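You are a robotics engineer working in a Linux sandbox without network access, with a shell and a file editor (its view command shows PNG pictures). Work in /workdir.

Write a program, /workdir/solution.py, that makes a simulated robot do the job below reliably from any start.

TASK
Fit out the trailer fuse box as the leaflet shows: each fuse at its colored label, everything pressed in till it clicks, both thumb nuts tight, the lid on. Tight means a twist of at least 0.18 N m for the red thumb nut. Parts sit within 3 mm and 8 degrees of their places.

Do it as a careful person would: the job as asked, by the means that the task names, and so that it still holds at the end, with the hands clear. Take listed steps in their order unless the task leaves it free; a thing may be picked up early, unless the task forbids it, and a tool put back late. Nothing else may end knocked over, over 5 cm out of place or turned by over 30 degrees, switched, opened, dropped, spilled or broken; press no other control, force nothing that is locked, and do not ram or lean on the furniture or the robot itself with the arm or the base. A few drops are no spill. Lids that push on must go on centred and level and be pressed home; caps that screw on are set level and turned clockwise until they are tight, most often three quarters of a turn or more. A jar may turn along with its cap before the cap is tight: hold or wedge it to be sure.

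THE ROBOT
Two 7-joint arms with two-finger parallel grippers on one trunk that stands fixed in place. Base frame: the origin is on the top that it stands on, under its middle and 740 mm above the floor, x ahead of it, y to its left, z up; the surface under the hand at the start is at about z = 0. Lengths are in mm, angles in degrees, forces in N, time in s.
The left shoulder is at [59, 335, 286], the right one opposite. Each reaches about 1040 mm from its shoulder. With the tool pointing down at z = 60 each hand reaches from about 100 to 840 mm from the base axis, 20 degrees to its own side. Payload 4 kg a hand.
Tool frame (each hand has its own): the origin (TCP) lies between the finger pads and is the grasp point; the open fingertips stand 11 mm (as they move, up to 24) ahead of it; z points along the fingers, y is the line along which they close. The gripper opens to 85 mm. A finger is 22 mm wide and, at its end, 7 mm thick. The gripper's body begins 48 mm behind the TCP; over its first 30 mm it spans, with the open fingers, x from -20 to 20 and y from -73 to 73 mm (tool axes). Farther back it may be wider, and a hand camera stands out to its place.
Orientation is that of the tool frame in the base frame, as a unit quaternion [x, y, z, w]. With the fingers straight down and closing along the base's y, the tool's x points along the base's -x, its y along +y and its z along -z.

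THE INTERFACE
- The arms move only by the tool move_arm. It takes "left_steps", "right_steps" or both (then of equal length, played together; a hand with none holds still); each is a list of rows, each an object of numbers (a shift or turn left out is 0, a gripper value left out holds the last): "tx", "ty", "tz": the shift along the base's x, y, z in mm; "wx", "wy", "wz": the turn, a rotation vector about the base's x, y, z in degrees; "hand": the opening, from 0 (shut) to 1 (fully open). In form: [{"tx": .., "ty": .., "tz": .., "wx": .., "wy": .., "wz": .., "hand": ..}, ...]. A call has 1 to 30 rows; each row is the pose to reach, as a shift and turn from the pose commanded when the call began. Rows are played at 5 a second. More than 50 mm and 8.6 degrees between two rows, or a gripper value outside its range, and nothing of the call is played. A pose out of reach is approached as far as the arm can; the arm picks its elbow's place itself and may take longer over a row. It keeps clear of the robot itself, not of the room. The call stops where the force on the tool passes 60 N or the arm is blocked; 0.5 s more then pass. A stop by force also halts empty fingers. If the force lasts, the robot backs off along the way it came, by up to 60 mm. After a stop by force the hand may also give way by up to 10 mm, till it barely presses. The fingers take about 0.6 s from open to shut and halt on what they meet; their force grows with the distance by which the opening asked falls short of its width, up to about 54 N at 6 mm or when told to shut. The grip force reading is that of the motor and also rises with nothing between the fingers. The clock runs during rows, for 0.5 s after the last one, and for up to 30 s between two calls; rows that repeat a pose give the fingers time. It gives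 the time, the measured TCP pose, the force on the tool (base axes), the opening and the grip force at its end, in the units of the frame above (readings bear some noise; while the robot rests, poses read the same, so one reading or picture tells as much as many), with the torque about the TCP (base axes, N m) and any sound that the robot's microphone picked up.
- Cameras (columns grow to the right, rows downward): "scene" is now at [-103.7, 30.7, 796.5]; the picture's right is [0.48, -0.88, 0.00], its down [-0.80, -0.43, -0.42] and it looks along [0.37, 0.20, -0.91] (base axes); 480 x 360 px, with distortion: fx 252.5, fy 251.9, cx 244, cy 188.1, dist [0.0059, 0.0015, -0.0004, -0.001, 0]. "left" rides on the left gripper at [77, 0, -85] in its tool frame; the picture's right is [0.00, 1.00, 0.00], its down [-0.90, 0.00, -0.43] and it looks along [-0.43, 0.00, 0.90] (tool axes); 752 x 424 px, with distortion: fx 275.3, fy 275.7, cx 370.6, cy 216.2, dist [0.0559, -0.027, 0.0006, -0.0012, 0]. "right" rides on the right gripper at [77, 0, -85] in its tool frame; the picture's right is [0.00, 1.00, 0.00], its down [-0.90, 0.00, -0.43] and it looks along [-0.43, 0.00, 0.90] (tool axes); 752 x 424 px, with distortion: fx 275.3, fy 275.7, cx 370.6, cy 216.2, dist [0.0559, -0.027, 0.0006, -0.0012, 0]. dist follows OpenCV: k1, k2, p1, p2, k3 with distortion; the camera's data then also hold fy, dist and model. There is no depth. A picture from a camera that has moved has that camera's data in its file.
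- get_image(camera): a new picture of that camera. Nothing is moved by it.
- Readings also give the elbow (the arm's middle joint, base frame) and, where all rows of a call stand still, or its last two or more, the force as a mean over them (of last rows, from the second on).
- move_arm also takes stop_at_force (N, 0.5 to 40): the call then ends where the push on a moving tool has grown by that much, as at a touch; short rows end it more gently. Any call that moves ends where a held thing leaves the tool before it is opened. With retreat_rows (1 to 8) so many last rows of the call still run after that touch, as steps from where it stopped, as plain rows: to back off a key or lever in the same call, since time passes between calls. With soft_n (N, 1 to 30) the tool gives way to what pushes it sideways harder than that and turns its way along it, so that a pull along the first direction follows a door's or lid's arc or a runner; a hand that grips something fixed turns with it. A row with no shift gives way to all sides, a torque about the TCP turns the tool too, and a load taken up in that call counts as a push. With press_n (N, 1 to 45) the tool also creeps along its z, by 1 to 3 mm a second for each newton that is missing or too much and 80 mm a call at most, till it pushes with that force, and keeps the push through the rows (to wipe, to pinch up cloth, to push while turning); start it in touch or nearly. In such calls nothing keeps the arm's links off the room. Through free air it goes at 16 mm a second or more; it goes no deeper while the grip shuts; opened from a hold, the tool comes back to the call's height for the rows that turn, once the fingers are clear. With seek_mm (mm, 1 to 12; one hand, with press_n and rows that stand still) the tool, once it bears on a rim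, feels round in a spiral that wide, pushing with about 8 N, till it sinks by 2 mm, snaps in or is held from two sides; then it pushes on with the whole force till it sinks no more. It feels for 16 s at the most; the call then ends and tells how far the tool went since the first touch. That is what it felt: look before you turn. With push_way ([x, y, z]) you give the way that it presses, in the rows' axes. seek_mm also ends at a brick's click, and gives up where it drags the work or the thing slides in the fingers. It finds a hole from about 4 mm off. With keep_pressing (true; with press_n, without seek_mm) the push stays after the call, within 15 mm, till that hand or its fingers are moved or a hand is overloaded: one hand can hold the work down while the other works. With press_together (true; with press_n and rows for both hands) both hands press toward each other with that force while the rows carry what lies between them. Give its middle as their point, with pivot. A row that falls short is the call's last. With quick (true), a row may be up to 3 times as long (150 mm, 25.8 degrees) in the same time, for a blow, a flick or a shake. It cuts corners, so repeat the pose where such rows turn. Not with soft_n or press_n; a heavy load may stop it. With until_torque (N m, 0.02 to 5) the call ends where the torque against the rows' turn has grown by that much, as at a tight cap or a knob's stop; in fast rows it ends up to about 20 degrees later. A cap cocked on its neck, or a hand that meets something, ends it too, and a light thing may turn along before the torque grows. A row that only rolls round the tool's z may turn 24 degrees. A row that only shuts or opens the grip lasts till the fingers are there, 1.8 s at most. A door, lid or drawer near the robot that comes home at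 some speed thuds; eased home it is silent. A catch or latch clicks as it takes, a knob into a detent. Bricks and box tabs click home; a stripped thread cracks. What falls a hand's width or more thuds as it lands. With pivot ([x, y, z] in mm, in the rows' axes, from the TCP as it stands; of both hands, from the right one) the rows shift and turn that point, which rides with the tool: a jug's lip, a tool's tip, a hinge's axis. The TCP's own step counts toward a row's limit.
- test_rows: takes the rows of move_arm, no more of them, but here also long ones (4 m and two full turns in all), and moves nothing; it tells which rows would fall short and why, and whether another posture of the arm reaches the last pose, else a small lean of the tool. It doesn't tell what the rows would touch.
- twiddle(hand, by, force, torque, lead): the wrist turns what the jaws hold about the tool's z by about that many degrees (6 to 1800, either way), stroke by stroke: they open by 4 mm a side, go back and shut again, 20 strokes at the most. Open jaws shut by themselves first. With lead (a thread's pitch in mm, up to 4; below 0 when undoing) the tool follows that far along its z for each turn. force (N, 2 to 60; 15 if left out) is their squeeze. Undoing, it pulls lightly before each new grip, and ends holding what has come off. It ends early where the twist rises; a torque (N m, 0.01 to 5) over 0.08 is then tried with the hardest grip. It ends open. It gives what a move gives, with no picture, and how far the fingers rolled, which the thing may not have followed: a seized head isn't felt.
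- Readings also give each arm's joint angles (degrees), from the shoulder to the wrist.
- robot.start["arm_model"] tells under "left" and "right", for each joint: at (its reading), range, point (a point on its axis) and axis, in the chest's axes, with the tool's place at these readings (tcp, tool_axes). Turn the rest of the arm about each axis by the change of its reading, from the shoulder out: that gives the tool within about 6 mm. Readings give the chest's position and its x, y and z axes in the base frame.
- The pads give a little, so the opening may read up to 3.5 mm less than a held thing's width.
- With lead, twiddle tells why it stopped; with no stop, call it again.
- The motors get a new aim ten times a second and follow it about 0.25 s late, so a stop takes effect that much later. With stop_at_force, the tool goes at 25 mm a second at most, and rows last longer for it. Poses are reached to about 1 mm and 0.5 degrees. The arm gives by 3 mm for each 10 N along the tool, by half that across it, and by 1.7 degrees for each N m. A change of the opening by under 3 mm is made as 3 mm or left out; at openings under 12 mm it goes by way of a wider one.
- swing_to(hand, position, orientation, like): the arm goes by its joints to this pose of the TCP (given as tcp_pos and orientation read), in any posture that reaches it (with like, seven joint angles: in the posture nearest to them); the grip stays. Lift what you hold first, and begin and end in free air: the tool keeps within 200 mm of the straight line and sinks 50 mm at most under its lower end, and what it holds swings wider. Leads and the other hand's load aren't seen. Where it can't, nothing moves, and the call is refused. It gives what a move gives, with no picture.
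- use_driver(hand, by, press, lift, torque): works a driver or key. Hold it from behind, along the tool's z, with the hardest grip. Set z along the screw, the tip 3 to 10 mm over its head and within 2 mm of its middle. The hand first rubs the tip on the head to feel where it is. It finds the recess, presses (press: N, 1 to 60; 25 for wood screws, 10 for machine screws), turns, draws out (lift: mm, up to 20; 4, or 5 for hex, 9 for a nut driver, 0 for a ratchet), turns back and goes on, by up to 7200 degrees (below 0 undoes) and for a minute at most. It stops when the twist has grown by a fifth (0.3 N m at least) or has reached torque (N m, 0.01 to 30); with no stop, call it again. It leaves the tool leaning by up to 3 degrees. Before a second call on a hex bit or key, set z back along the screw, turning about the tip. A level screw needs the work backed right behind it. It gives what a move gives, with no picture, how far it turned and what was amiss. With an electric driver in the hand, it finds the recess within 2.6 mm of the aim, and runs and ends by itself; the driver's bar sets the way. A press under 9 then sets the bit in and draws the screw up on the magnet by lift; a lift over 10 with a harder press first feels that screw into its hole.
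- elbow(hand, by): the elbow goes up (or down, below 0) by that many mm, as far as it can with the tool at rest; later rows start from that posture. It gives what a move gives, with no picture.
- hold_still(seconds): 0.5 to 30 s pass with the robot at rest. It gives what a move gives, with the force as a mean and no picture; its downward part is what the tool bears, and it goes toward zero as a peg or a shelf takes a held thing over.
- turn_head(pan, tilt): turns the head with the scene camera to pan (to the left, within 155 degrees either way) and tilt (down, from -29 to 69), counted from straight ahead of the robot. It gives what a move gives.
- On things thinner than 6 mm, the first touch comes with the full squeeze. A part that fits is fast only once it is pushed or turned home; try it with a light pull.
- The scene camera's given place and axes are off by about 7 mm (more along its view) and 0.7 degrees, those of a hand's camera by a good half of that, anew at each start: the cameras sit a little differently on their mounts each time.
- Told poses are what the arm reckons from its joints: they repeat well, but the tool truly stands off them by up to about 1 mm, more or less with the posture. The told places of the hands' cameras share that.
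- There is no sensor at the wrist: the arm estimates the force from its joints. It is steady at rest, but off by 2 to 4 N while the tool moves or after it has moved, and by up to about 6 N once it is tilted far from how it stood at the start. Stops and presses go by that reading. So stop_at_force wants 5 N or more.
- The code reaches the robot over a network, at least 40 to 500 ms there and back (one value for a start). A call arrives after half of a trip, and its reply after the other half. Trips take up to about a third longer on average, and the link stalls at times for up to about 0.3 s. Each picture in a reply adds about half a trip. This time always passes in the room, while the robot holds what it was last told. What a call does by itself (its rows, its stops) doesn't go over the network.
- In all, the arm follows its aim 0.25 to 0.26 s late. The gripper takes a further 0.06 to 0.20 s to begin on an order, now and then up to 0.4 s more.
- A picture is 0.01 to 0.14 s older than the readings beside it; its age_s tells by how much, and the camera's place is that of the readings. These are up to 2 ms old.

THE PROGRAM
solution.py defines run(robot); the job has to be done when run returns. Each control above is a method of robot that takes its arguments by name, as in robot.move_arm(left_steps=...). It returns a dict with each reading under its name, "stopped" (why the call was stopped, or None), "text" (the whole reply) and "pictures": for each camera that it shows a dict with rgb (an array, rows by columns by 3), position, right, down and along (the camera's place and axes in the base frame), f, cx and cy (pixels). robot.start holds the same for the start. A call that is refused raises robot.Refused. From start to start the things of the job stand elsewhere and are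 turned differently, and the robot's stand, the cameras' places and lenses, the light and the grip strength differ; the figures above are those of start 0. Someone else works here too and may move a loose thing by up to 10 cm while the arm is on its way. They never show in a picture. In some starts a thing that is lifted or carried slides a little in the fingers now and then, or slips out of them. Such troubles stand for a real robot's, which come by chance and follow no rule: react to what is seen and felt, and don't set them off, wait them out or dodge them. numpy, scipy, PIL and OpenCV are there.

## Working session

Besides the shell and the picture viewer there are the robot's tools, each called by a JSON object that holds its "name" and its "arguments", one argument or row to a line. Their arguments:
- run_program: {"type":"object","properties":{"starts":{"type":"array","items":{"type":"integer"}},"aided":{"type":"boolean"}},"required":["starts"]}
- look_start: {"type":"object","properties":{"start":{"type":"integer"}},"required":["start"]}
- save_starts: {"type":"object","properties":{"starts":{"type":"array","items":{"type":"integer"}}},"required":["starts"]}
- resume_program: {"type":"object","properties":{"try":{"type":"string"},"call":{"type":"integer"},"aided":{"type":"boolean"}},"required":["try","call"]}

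Start 0 reads:
clock: 0.0
left_tcp_pos: [434.2, 151.1, 346.3]
left_orientation: [0.0, 1.0, 0.0, 0.0]
left_force: [0.0, 0.0, 0.0]
left_moment: [0.0, 0.0, 0.0]
left_gripper_width: 85.0
left_grasp_force: 0.0
left_joint angles: [-7.4, 19.9, -47.3, 81.6, 14.5, 84.7, 140.5]
left_elbow: [197.0, 355.0, 682.9]
right_tcp_pos: [470.3, -272.6, 310.3]
right_orientation: [0.0, 1.0, 0.0, 0.001]
right_force: [0.0, 0.0, 0.0]
right_moment: [0.0, 0.0, 0.0]
right_gripper_width: 85.0
right_grasp_force: 0.0
right_joint angles: [-38.5, 35.3, -80.4, 86.9, 34.9, 86.9, 138.1]
right_elbow: [240.0, -487.0, 633.2]
chest position: [0.1, -0.1, 285.6]
chest axes: [[1.0, 0.0004, 0.0], [-0.0004, 1.0, 0.0], [0.0, 0.0, 1.0]]
head pan, tilt: [28.6, 65.0]
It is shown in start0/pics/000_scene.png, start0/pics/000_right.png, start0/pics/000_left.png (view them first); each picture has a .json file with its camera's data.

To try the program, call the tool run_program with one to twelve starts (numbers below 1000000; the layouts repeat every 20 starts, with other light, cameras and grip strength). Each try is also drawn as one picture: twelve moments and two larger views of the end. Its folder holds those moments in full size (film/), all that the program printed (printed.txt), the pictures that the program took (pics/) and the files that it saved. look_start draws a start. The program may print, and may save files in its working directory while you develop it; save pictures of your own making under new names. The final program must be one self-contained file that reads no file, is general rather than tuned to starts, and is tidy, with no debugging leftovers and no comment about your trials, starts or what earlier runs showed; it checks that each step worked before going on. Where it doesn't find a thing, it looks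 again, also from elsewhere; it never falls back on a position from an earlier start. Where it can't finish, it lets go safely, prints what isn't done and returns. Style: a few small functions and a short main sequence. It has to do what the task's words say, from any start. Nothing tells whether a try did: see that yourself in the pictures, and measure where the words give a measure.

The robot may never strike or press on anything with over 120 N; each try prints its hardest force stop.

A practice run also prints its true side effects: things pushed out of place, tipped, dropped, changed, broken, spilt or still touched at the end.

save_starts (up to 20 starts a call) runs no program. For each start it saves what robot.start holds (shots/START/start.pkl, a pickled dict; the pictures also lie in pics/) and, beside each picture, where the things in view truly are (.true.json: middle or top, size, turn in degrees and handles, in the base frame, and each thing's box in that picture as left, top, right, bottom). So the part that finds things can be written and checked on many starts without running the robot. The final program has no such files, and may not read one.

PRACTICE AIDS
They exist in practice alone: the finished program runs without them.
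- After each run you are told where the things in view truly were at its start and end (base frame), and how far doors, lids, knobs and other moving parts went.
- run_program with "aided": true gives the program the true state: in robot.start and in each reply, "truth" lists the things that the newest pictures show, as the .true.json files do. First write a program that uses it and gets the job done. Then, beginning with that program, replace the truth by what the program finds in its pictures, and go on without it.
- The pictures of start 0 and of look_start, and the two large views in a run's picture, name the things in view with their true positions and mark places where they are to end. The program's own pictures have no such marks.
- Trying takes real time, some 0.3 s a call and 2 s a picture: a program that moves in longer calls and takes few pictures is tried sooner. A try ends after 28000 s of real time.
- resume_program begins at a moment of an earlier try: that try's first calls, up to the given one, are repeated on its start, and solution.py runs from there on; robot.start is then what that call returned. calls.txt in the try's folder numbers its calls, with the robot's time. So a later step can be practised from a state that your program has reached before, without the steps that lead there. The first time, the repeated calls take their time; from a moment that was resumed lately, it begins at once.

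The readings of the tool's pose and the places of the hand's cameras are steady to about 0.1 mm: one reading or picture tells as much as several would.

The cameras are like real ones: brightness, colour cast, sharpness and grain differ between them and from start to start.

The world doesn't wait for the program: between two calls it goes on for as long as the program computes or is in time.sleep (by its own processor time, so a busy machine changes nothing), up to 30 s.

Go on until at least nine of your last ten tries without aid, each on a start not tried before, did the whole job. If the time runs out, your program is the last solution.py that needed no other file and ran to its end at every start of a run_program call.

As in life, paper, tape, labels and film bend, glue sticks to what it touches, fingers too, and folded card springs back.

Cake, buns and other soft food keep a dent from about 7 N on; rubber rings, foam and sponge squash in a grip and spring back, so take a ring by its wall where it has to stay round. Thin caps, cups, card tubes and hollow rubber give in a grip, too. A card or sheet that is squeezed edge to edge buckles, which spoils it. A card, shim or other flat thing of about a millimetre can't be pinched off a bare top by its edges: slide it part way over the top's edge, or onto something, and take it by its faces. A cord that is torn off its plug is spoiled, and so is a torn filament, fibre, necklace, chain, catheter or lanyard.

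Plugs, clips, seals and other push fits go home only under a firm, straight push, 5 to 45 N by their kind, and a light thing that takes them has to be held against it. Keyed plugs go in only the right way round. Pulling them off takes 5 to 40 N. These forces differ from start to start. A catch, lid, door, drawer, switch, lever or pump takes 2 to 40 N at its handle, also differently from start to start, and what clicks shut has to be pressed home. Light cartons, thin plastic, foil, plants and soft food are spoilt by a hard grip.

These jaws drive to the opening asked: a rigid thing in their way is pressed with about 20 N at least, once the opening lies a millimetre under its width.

```bash
cd /workdir; ls -laR . | head -50; cat start0/pics/*.json; nproc; free -g; python3 -c "import cv2, scipy, numpy; print(cv2.__version__, scipy.__version__, numpy.__version__)"
```

```text
.:
total 16
drwxr-xr-x  4 agent agent 4096 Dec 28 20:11 .
drwxr-xr-x 22 root  root  4096 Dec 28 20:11 ..
drwxr-xr-x  2 agent agent 4096 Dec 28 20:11 pics
drwxr-xr-x  3 agent agent 4096 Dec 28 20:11 start0

./pics:
total 8
drwxr-xr-x 2 agent agent 4096 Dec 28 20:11 .
drwxr-xr-x 4 agent agent 4096 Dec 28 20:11 ..

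./start0:
total 12
drwxr-xr-x 3 agent agent 4096 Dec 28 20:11 .
drwxr-xr-x 4 agent agent 4096 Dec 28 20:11 ..
drwxr-xr-x 2 agent agent 4096 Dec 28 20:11 pics

./start0/pics:
total 1172
drwxr-xr-x 2 agent agent   4096 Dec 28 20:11 .
drwxr-xr-x 3 agent agent   4096 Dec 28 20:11 ..
-rw-r--r-- 1 agent agent    268 Jan  1  1970 000_left.json
-rw-r--r-- 1 agent agent 439171 Jan  1  1970 000_left.png
-rw-r--r-- 1 agent agent    271 Jan  1  1970 000_right.json
-rw-r--r-- 1 agent agent 473904 Jan  1  1970 000_right.png
-rw-r--r-- 1 agent agent    272 Jan  1  1970 000_scene.json
-rw-r--r-- 1 agent agent 260541 Jan  1  1970 000_scene.png
{"position": [357.5, 151.2, 430.3], "right": [0.0017, 1.0, 0.0007], "down": [0.9029, -0.0018, 0.4299], "along": [0.4299, -0.0, -0.9029], "f": 275.3, "cx": 370.6, "cy": 216.2, "fy": 275.7, "dist": [0.0559, -0.027, 0.0006, -0.0012, 0], "model": "radial", "age_s": 0.028}{"position": [393.3, -272.6, 394.5], "right": [0.0026, 1.0, 0.0013], "down": [0.9024, -0.0029, 0.4308], "along": [0.4308, 0.0001, -0.9024], "f": 275.3, "cx": 370.6, "cy": 216.2, "fy": 275.7, "dist": [0.0559, -0.027, 0.0006, -0.0012, 0], "model": "radial", "age_s": 0.054}{"position": [-103.7, 30.7, 796.5], "right": [0.4793, -0.8777, 0.0], "down": [-0.7953, -0.4343, -0.423], "along": [0.3712, 0.2027, -0.9061], "f": 252.5, "cx": 244.0, "cy": 188.1, "fy": 251.9, "dist": [0.0059, 0.0015, -0.0004, -0.001, 0], "model": "radial", "age_s": 0.043}2
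               total        used        free      shared  buff/cache   available
Mem:               3           0           3           0           0           3
Swap:              0           0           0
4.12.0 1.16.1 2.3.5
```

View /workdir/start0/pics/000_scene.png

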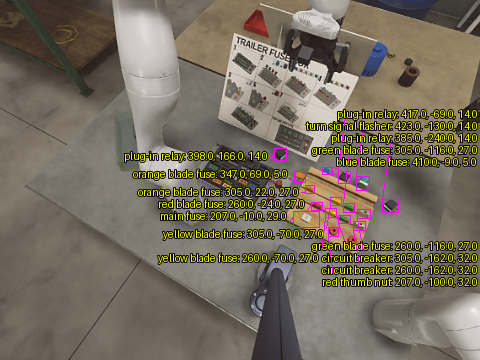

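View /workdir/start0/pics/000_right.png

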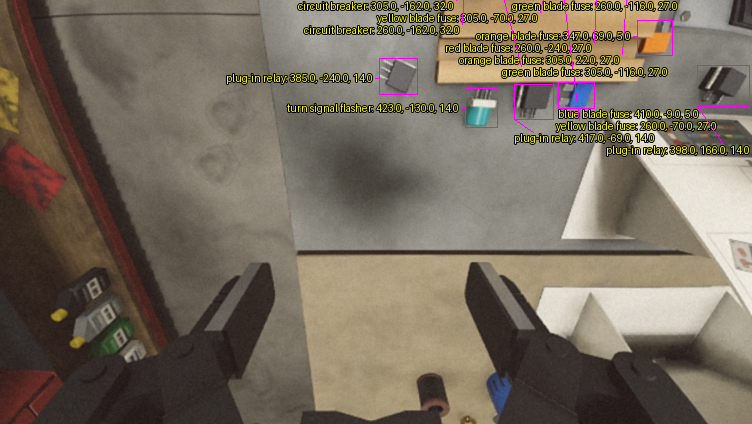

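View /workdir/start0/pics/000_left.png

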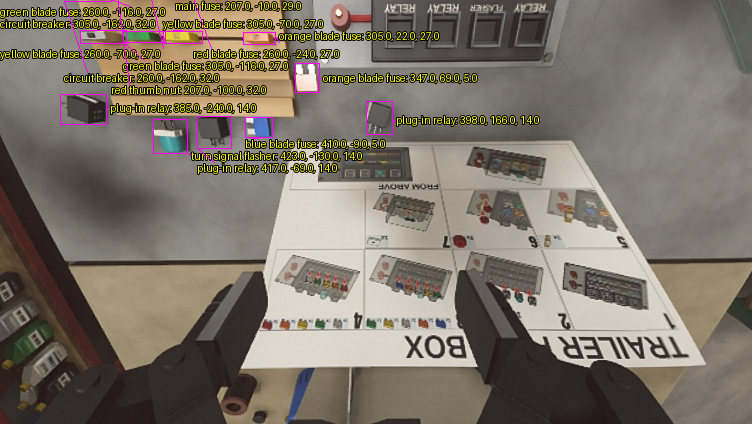

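{"name": "save_starts", "arguments": {
  "starts": [0,1,2,3,4,5,6,7,8,9,10,11,12,13,14,15,16,17,18,19]
}}

```text
shots/0: start.pkl, pics/000_scene.true.json, pics/000_right.true.json, pics/000_left.true.json
shots/1: start.pkl, pics/000_scene.true.json, pics/000_right.true.json, pics/000_left.true.json
shots/2: start.pkl, pics/000_scene.true.json, pics/000_right.true.json, pics/000_left.true.json
shots/3: start.pkl, pics/000_scene.true.json, pics/000_right.true.json, pics/000_left.true.json
shots/4: start.pkl, pics/000_scene.true.json, pics/000_right.true.json, pics/000_left.true.json
shots/5: start.pkl, pics/000_scene.true.json, pics/000_right.true.json, pics/000_left.true.json
shots/6: start.pkl, pics/000_scene.true.json, pics/000_right.true.json, pics/000_left.true.json
shots/7: start.pkl, pics/000_scene.true.json, pics/000_right.true.json, pics/000_left.true.json
shots/8: start.pkl, pics/000_scene.true.json, pics/000_right.true.json, pics/000_left.true.json
shots/9: start.pkl, pics/000_scene.true.json, pics/000_right.true.json, pics/000_left.true.json
shots/10: start.pkl, pics/000_scene.true.json, pics/000_right.true.json, pics/000_left.true.json
shots/11: start.pkl, pics/000_scene.true.json, pics/000_right.true.json, pics/000_left.true.json
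shots/12: start.pkl, pics/000_scene.true.json, pics/000_right.true.json, pics/000_left.true.json
shots/13: start.pkl, pics/000_scene.true.json, pics/000_right.true.json, pics/000_left.true.json
shots/14: start.pkl, pics/000_scene.true.json, pics/000_right.true.json, pics/000_left.true.json
shots/15: start.pkl, pics/000_scene.true.json, pics/000_right.true.json, pics/000_left.true.json
shots/16: start.pkl, pics/000_scene.true.json, pics/000_right.true.json, pics/000_left.true.json
shots/17: start.pkl, pics/000_scene.true.json, pics/000_right.true.json, pics/000_left.true.json
shots/18: start.pkl, pics/000_scene.true.json, pics/000_right.true.json, pics/000_left.true.json
shots/19: start.pkl, pics/000_scene.true.json, pics/000_right.true.json, pics/000_left.true.json
```

{"name": "look_start", "arguments": {
  "start": 1
}}

```text
clock: 0.0
left_tcp_pos: [419.5, 188.3, 273.8]
left_orientation: [0.0, 1.0, 0.0, 0.0]
left_force: [0.0, 0.0, 0.0]
left_moment: [0.0, 0.0, 0.0]
left_gripper_width: 85.1
left_grasp_force: 0.1
left_joint angles: [-8.9, 16.8, -39.2, 97.3, 11.2, 69.9, 147.0]
left_elbow: [175.1, 355.2, 689.9]
right_tcp_pos: [428.7, -166.6, 283.5]
right_orientation: [-0.001, 1.0, 0.001, 0.0]
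right_force: [0.0, 0.0, 0.0]
right_moment: [0.0, 0.0, 0.0]
right_gripper_width: 85.1
right_grasp_force: 0.0
right_joint angles: [-9.7, 20.2, -45.8, 93.0, 14.9, 73.1, 141.4]
right_elbow: [197.1, -361.2, 682.1]
chest position: [-0.0, 0.1, 285.8]
chest axes: [[1.0, 0.0, 0.0], [0.0, 1.0, 0.0], [0.0, 0.0, 1.0]]
head pan, tilt: [32.4, 58.4]
pictures: runs/002_start1/pics/000_scene.png, runs/002_start1/pics/000_right.png, runs/002_start1/pics/000_left.png
```

```bash
cd /workdir; ls shots/0 shots/0/pics; cat shots/0/pics/000_scene.true.json; echo; python3 -c "
import pickle
d=pickle.load(open('shots/0/start.pkl','rb'))
for k,v in d.items():
    if k!='pictures': print(k, v)
print({k:{a:(b.shape if hasattr(b,'shape') else b) for a,b in v.items()} for k,v in d['pictures'].items()})
"
```

```text
shots/0:
pics
start.pkl

shots/0/pics:
000_left.json
000_left.png
000_left.true.json
000_right.json
000_right.png
000_right.true.json
000_scene.json
000_scene.png
000_scene.true.json
{"time_s": 0.0, "things": [{"name": "main fuse", "centre": [207.0, -10.0, 29.0], "size": [22.0, 82.0, 13.0], "yaw": 0.0, "tilt": 0, "foot_top_z": [22.0, 35.0], "box": [293, 211, 319, 227]}, {"name": "green blade fuse", "centre": [260.0, -116.0, 27.0], "size": [29.0, 9.0, 33.0], "yaw": -90.0, "tilt": 0, "foot_top_z": [10.0, 43.0], "box": [338, 215, 350, 223]}, {"name": "yellow blade fuse", "centre": [305.0, -70.0, 27.0], "size": [29.0, 9.0, 33.0], "yaw": -90.0, "tilt": 0, "foot_top_z": [10.0, 43.0], "box": [330, 197, 341, 205]}, {"name": "circuit breaker", "centre": [305.0, -162.0, 32.0], "size": [29.0, 9.0, 43.0], "yaw": -90.0, "tilt": 0, "foot_top_z": [10.0, 53.0], "box": [357, 209, 370, 218]}, {"name": "orange blade fuse", "centre": [347.0, 69.0, 5.0], "size": [29.0, 9.0, 33.0], "yaw": 92.0, "tilt": 90, "foot_top_z":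 [0.0, 9.0], "box": [294, 171, 305, 182]}, {"name": "blue blade fuse", "centre": [410.0, -9.0, 5.0], "size": [29.0, 9.0, 33.0], "yaw": 178.0, "tilt": 90, "foot_top_z": [0.0, 9.0], "box": [322, 167, 332, 174]}, {"name": "red blade fuse", "centre": [260.0, -24.0, 27.0], "size": [29.0, 9.0, 33.0], "yaw": -90.0, "tilt": 0, "foot_top_z": [10.0, 43.0], "box": [311, 202, 322, 210]}, {"name": "orange blade fuse", "centre": [305.0, 22.0, 27.0], "size": [29.0, 9.0, 33.0], "yaw": -90.0, "tilt": 0, "foot_top_z": [10.0, 43.0], "box": [305, 185, 314, 193]}, {"name": "yellow blade fuse", "centre": [260.0, -70.0, 27.0], "size": [29.0, 9.0, 33.0], "yaw": -90.0, "tilt": 0, "foot_top_z": [10.0, 43.0], "box": [325, 208, 336, 217]}, {"name": "green blade fuse", "centre": [305.0, -116.0, 27.0], "size": [29.0, 9.0, 33.0], "yaw": -90.0, "tilt": 0, "foot_top_z": [10.0, 43.0], "box": [343, 203, 354, 212]}, {"name": "circuit breaker", "centre": [260.0, -162.0, 32.0], "size": [29.0, 9.0, 43.0], "yaw": -90.0, "tilt": 0, "foot_top_z": [10.0, 53.0], "box": [353, 221, 365, 230]}, {"name": "plug-in relay", "centre": [385.0, -240.0, 14.0], "size": [28.0, 31.0, 39.0], "yaw": -127.0, "tilt": 90, "foot_top_z": [0.0, 28.0], "box": [382, 199, 398, 212]}, {"name": "turn signal flasher", "centre": [423.0, -130.0, 14.0], "size": [28.0, 31.0, 43.0], "yaw": -4.0, "tilt": 91, "foot_top_z": [0.0, 28.0], "box": [356, 176, 369, 190]}, {"name": "plug-in relay", "centre": [417.0, -69.0, 14.0], "size": [28.0, 31.0, 39.0], "yaw": -15.0, "tilt": 90, "foot_top_z": [0.0, 28.0], "box": [338, 171, 350, 183]}, {"name": "plug-in relay", "centre": [398.0, 166.0, 14.0], "size": [28.0, 31.0, 39.0], "yaw": -31.0, "tilt": 90, "foot_top_z": [0.0, 28.0], "box": [274, 148, 286, 160]}, {"name": "red thumb nut", "centre": [207.0, -100.0,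 32.0], "size": [27.0, 27.0, 19.0], "yaw": -90.0, "tilt": 0, "foot_top_z": [22.0, 41.0], "box": [328, 227, 338, 236]}]}
stopped None
text clock: 0.0
left_tcp_pos: [434.2, 151.1, 346.3]
left_orientation: [0.0, 1.0, 0.0, 0.0]
left_force: [0.0, 0.0, 0.0]
left_moment: [0.0, 0.0, 0.0]
left_gripper_width: 85.0
left_grasp_force: 0.0
left_joint angles: [-7.4, 19.9, -47.3, 81.6, 14.5, 84.7, 140.5]
left_elbow: [197.0, 355.0, 682.9]
right_tcp_pos: [470.3, -272.6, 310.3]
right_orientation: [0.0, 1.0, 0.0, 0.001]
right_force: [0.0, 0.0, 0.0]
right_moment: [0.0, 0.0, 0.0]
right_gripper_width: 85.0
right_grasp_force: 0.0
right_joint angles: [-38.5, 35.3, -80.4, 86.9, 34.9, 86.9, 138.1]
right_elbow: [240.0, -487.0, 633.2]
chest position: [0.1, -0.1, 285.6]
chest axes: [[1.0, 0.0004, 0.0], [-0.0004, 1.0, 0.0], [0.0, 0.0, 1.0]]
head pan, tilt: [28.6, 65.0]
clock 0.0
left_tcp_pos [434.2, 151.1, 346.3]
left_orientation [0.0, 1.0, 0.0, 0.0]
left_force [0.0, 0.0, 0.0]
left_moment [0.0, 0.0, 0.0]
left_gripper_width 85.0
left_grasp_force 0.0
left_joint angles [-7.4, 19.9, -47.3, 81.6, 14.5, 84.7, 140.5]
left_elbow [197.0, 355.0, 682.9]
right_tcp_pos [470.3, -272.6, 310.3]
right_orientation [0.0, 1.0, 0.0, 0.001]
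right_force [0.0, 0.0, 0.0]
right_moment [0.0, 0.0, 0.0]
right_gripper_width 85.0
right_grasp_force 0.0
right_joint angles [-38.5, 35.3, -80.4, 86.9, 34.9, 86.9, 138.1]
right_elbow [240.0, -487.0, 633.2]
chest position [0.1, -0.1, 285.6]
chest axes [[1.0, 0.0004, 0.0], [-0.0004, 1.0, 0.0], [0.0, 0.0, 1.0]]
head pan, tilt [28.6, 65.0]
arm_model {'left': {'at': [-7.38, 19.91, -47.29, 81.63, 14.54, 84.73, 140.48], 'range': [[-175.0, 175.0], [-126.0, 126.0], [-175.0, 175.0], [2.0, 145.0], [-175.0, 175.0], [-117.0, 117.0], [-175.0, 175.0]], 'point': [[60.0, 330.0, -128.3], [59.3, 335.3, 0.0], [129.5, 350.9, 197.8], [196.8, 355.2, 397.2], [353.1, 218.3, 379.7], [434.4, 151.1, 370.0], [434.3, 150.9, 202.6]], 'axis': [[0.0, 0.0, -1.0], [-0.1285, 0.9917, 0.0], [0.3377, 0.0438, 0.9402], [0.5979, 0.7615, -0.2502], [0.7684, -0.6334, -0.0916], [0.6361, 0.7716, -0.0002], [0.0001, -0.0004, -1.0]], 'slides': [False, False, False, False, False, False, False], 'tcp': [434.3, 150.8, 60.5], 'tool_axes': [[-1.0, -0.0003, -0.0001], [-0.0003, 1.0, -0.0004], [0.0001, -0.0004, -1.0]]}, 'right': {'at': [-38.53, 35.35, -80.42, 86.94, 34.87, 86.91, 138.08], 'range': [[-175.0, 175.0], [-126.0, 126.0], [-175.0, 175.0], [2.0, 145.0], [-175.0, 175.0], [-117.0, 117.0], [-175.0, 175.0]], 'point': [[60.0, -330.0, -128.3], [56.7, -334.2, 0.0], [147.9, -415.0, 171.6], [239.8, -486.8, 346.9], [391.4, -343.8, 339.5], [470.0, -273.1, 333.9], [470.1, -272.9, 166.5]], 'axis': [[0.0, 0.0, 1.0], [0.6229, 0.7823, 0.0], [-0.4526, 0.3604, -0.8156], [-0.5255, 0.6312, 0.5705], [-0.7435, -0.6667, 0.0527], [-0.6676, 0.7445, -0.0006], [-0.0013, -0.0004, 1.0]], 'slides': [False, False, False, False, False, False, False], 'tcp': [470.3, -272.8, 24.4], 'tool_axes': [[-1.0, 0.0006, -0.0013], [0.0006, 1.0, 0.0004], [0.0013, 0.0004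, -1.0]]}}
{'scene': {'position': (3,), 'right': (3,), 'down': (3,), 'along': (3,), 'f': 252.5, 'cx': 244.0, 'cy': 188.1, 'fy': 251.9, 'dist': (5,), 'model': 'radial', 'age_s': 0.043, 'rgb': (360, 480, 3)}, 'right': {'position': (3,), 'right': (3,), 'down': (3,), 'along': (3,), 'f': 275.3, 'cx': 370.6, 'cy': 216.2, 'fy': 275.7, 'dist': (5,), 'model': 'radial', 'age_s': 0.054, 'rgb': (424, 752, 3)}, 'left': {'position': (3,), 'right': (3,), 'down': (3,), 'along': (3,), 'f': 275.3, 'cx': 370.6, 'cy': 216.2, 'fy': 275.7, 'dist': (5,), 'model': 'radial', 'age_s': 0.028, 'rgb': (424, 752, 3)}}
```

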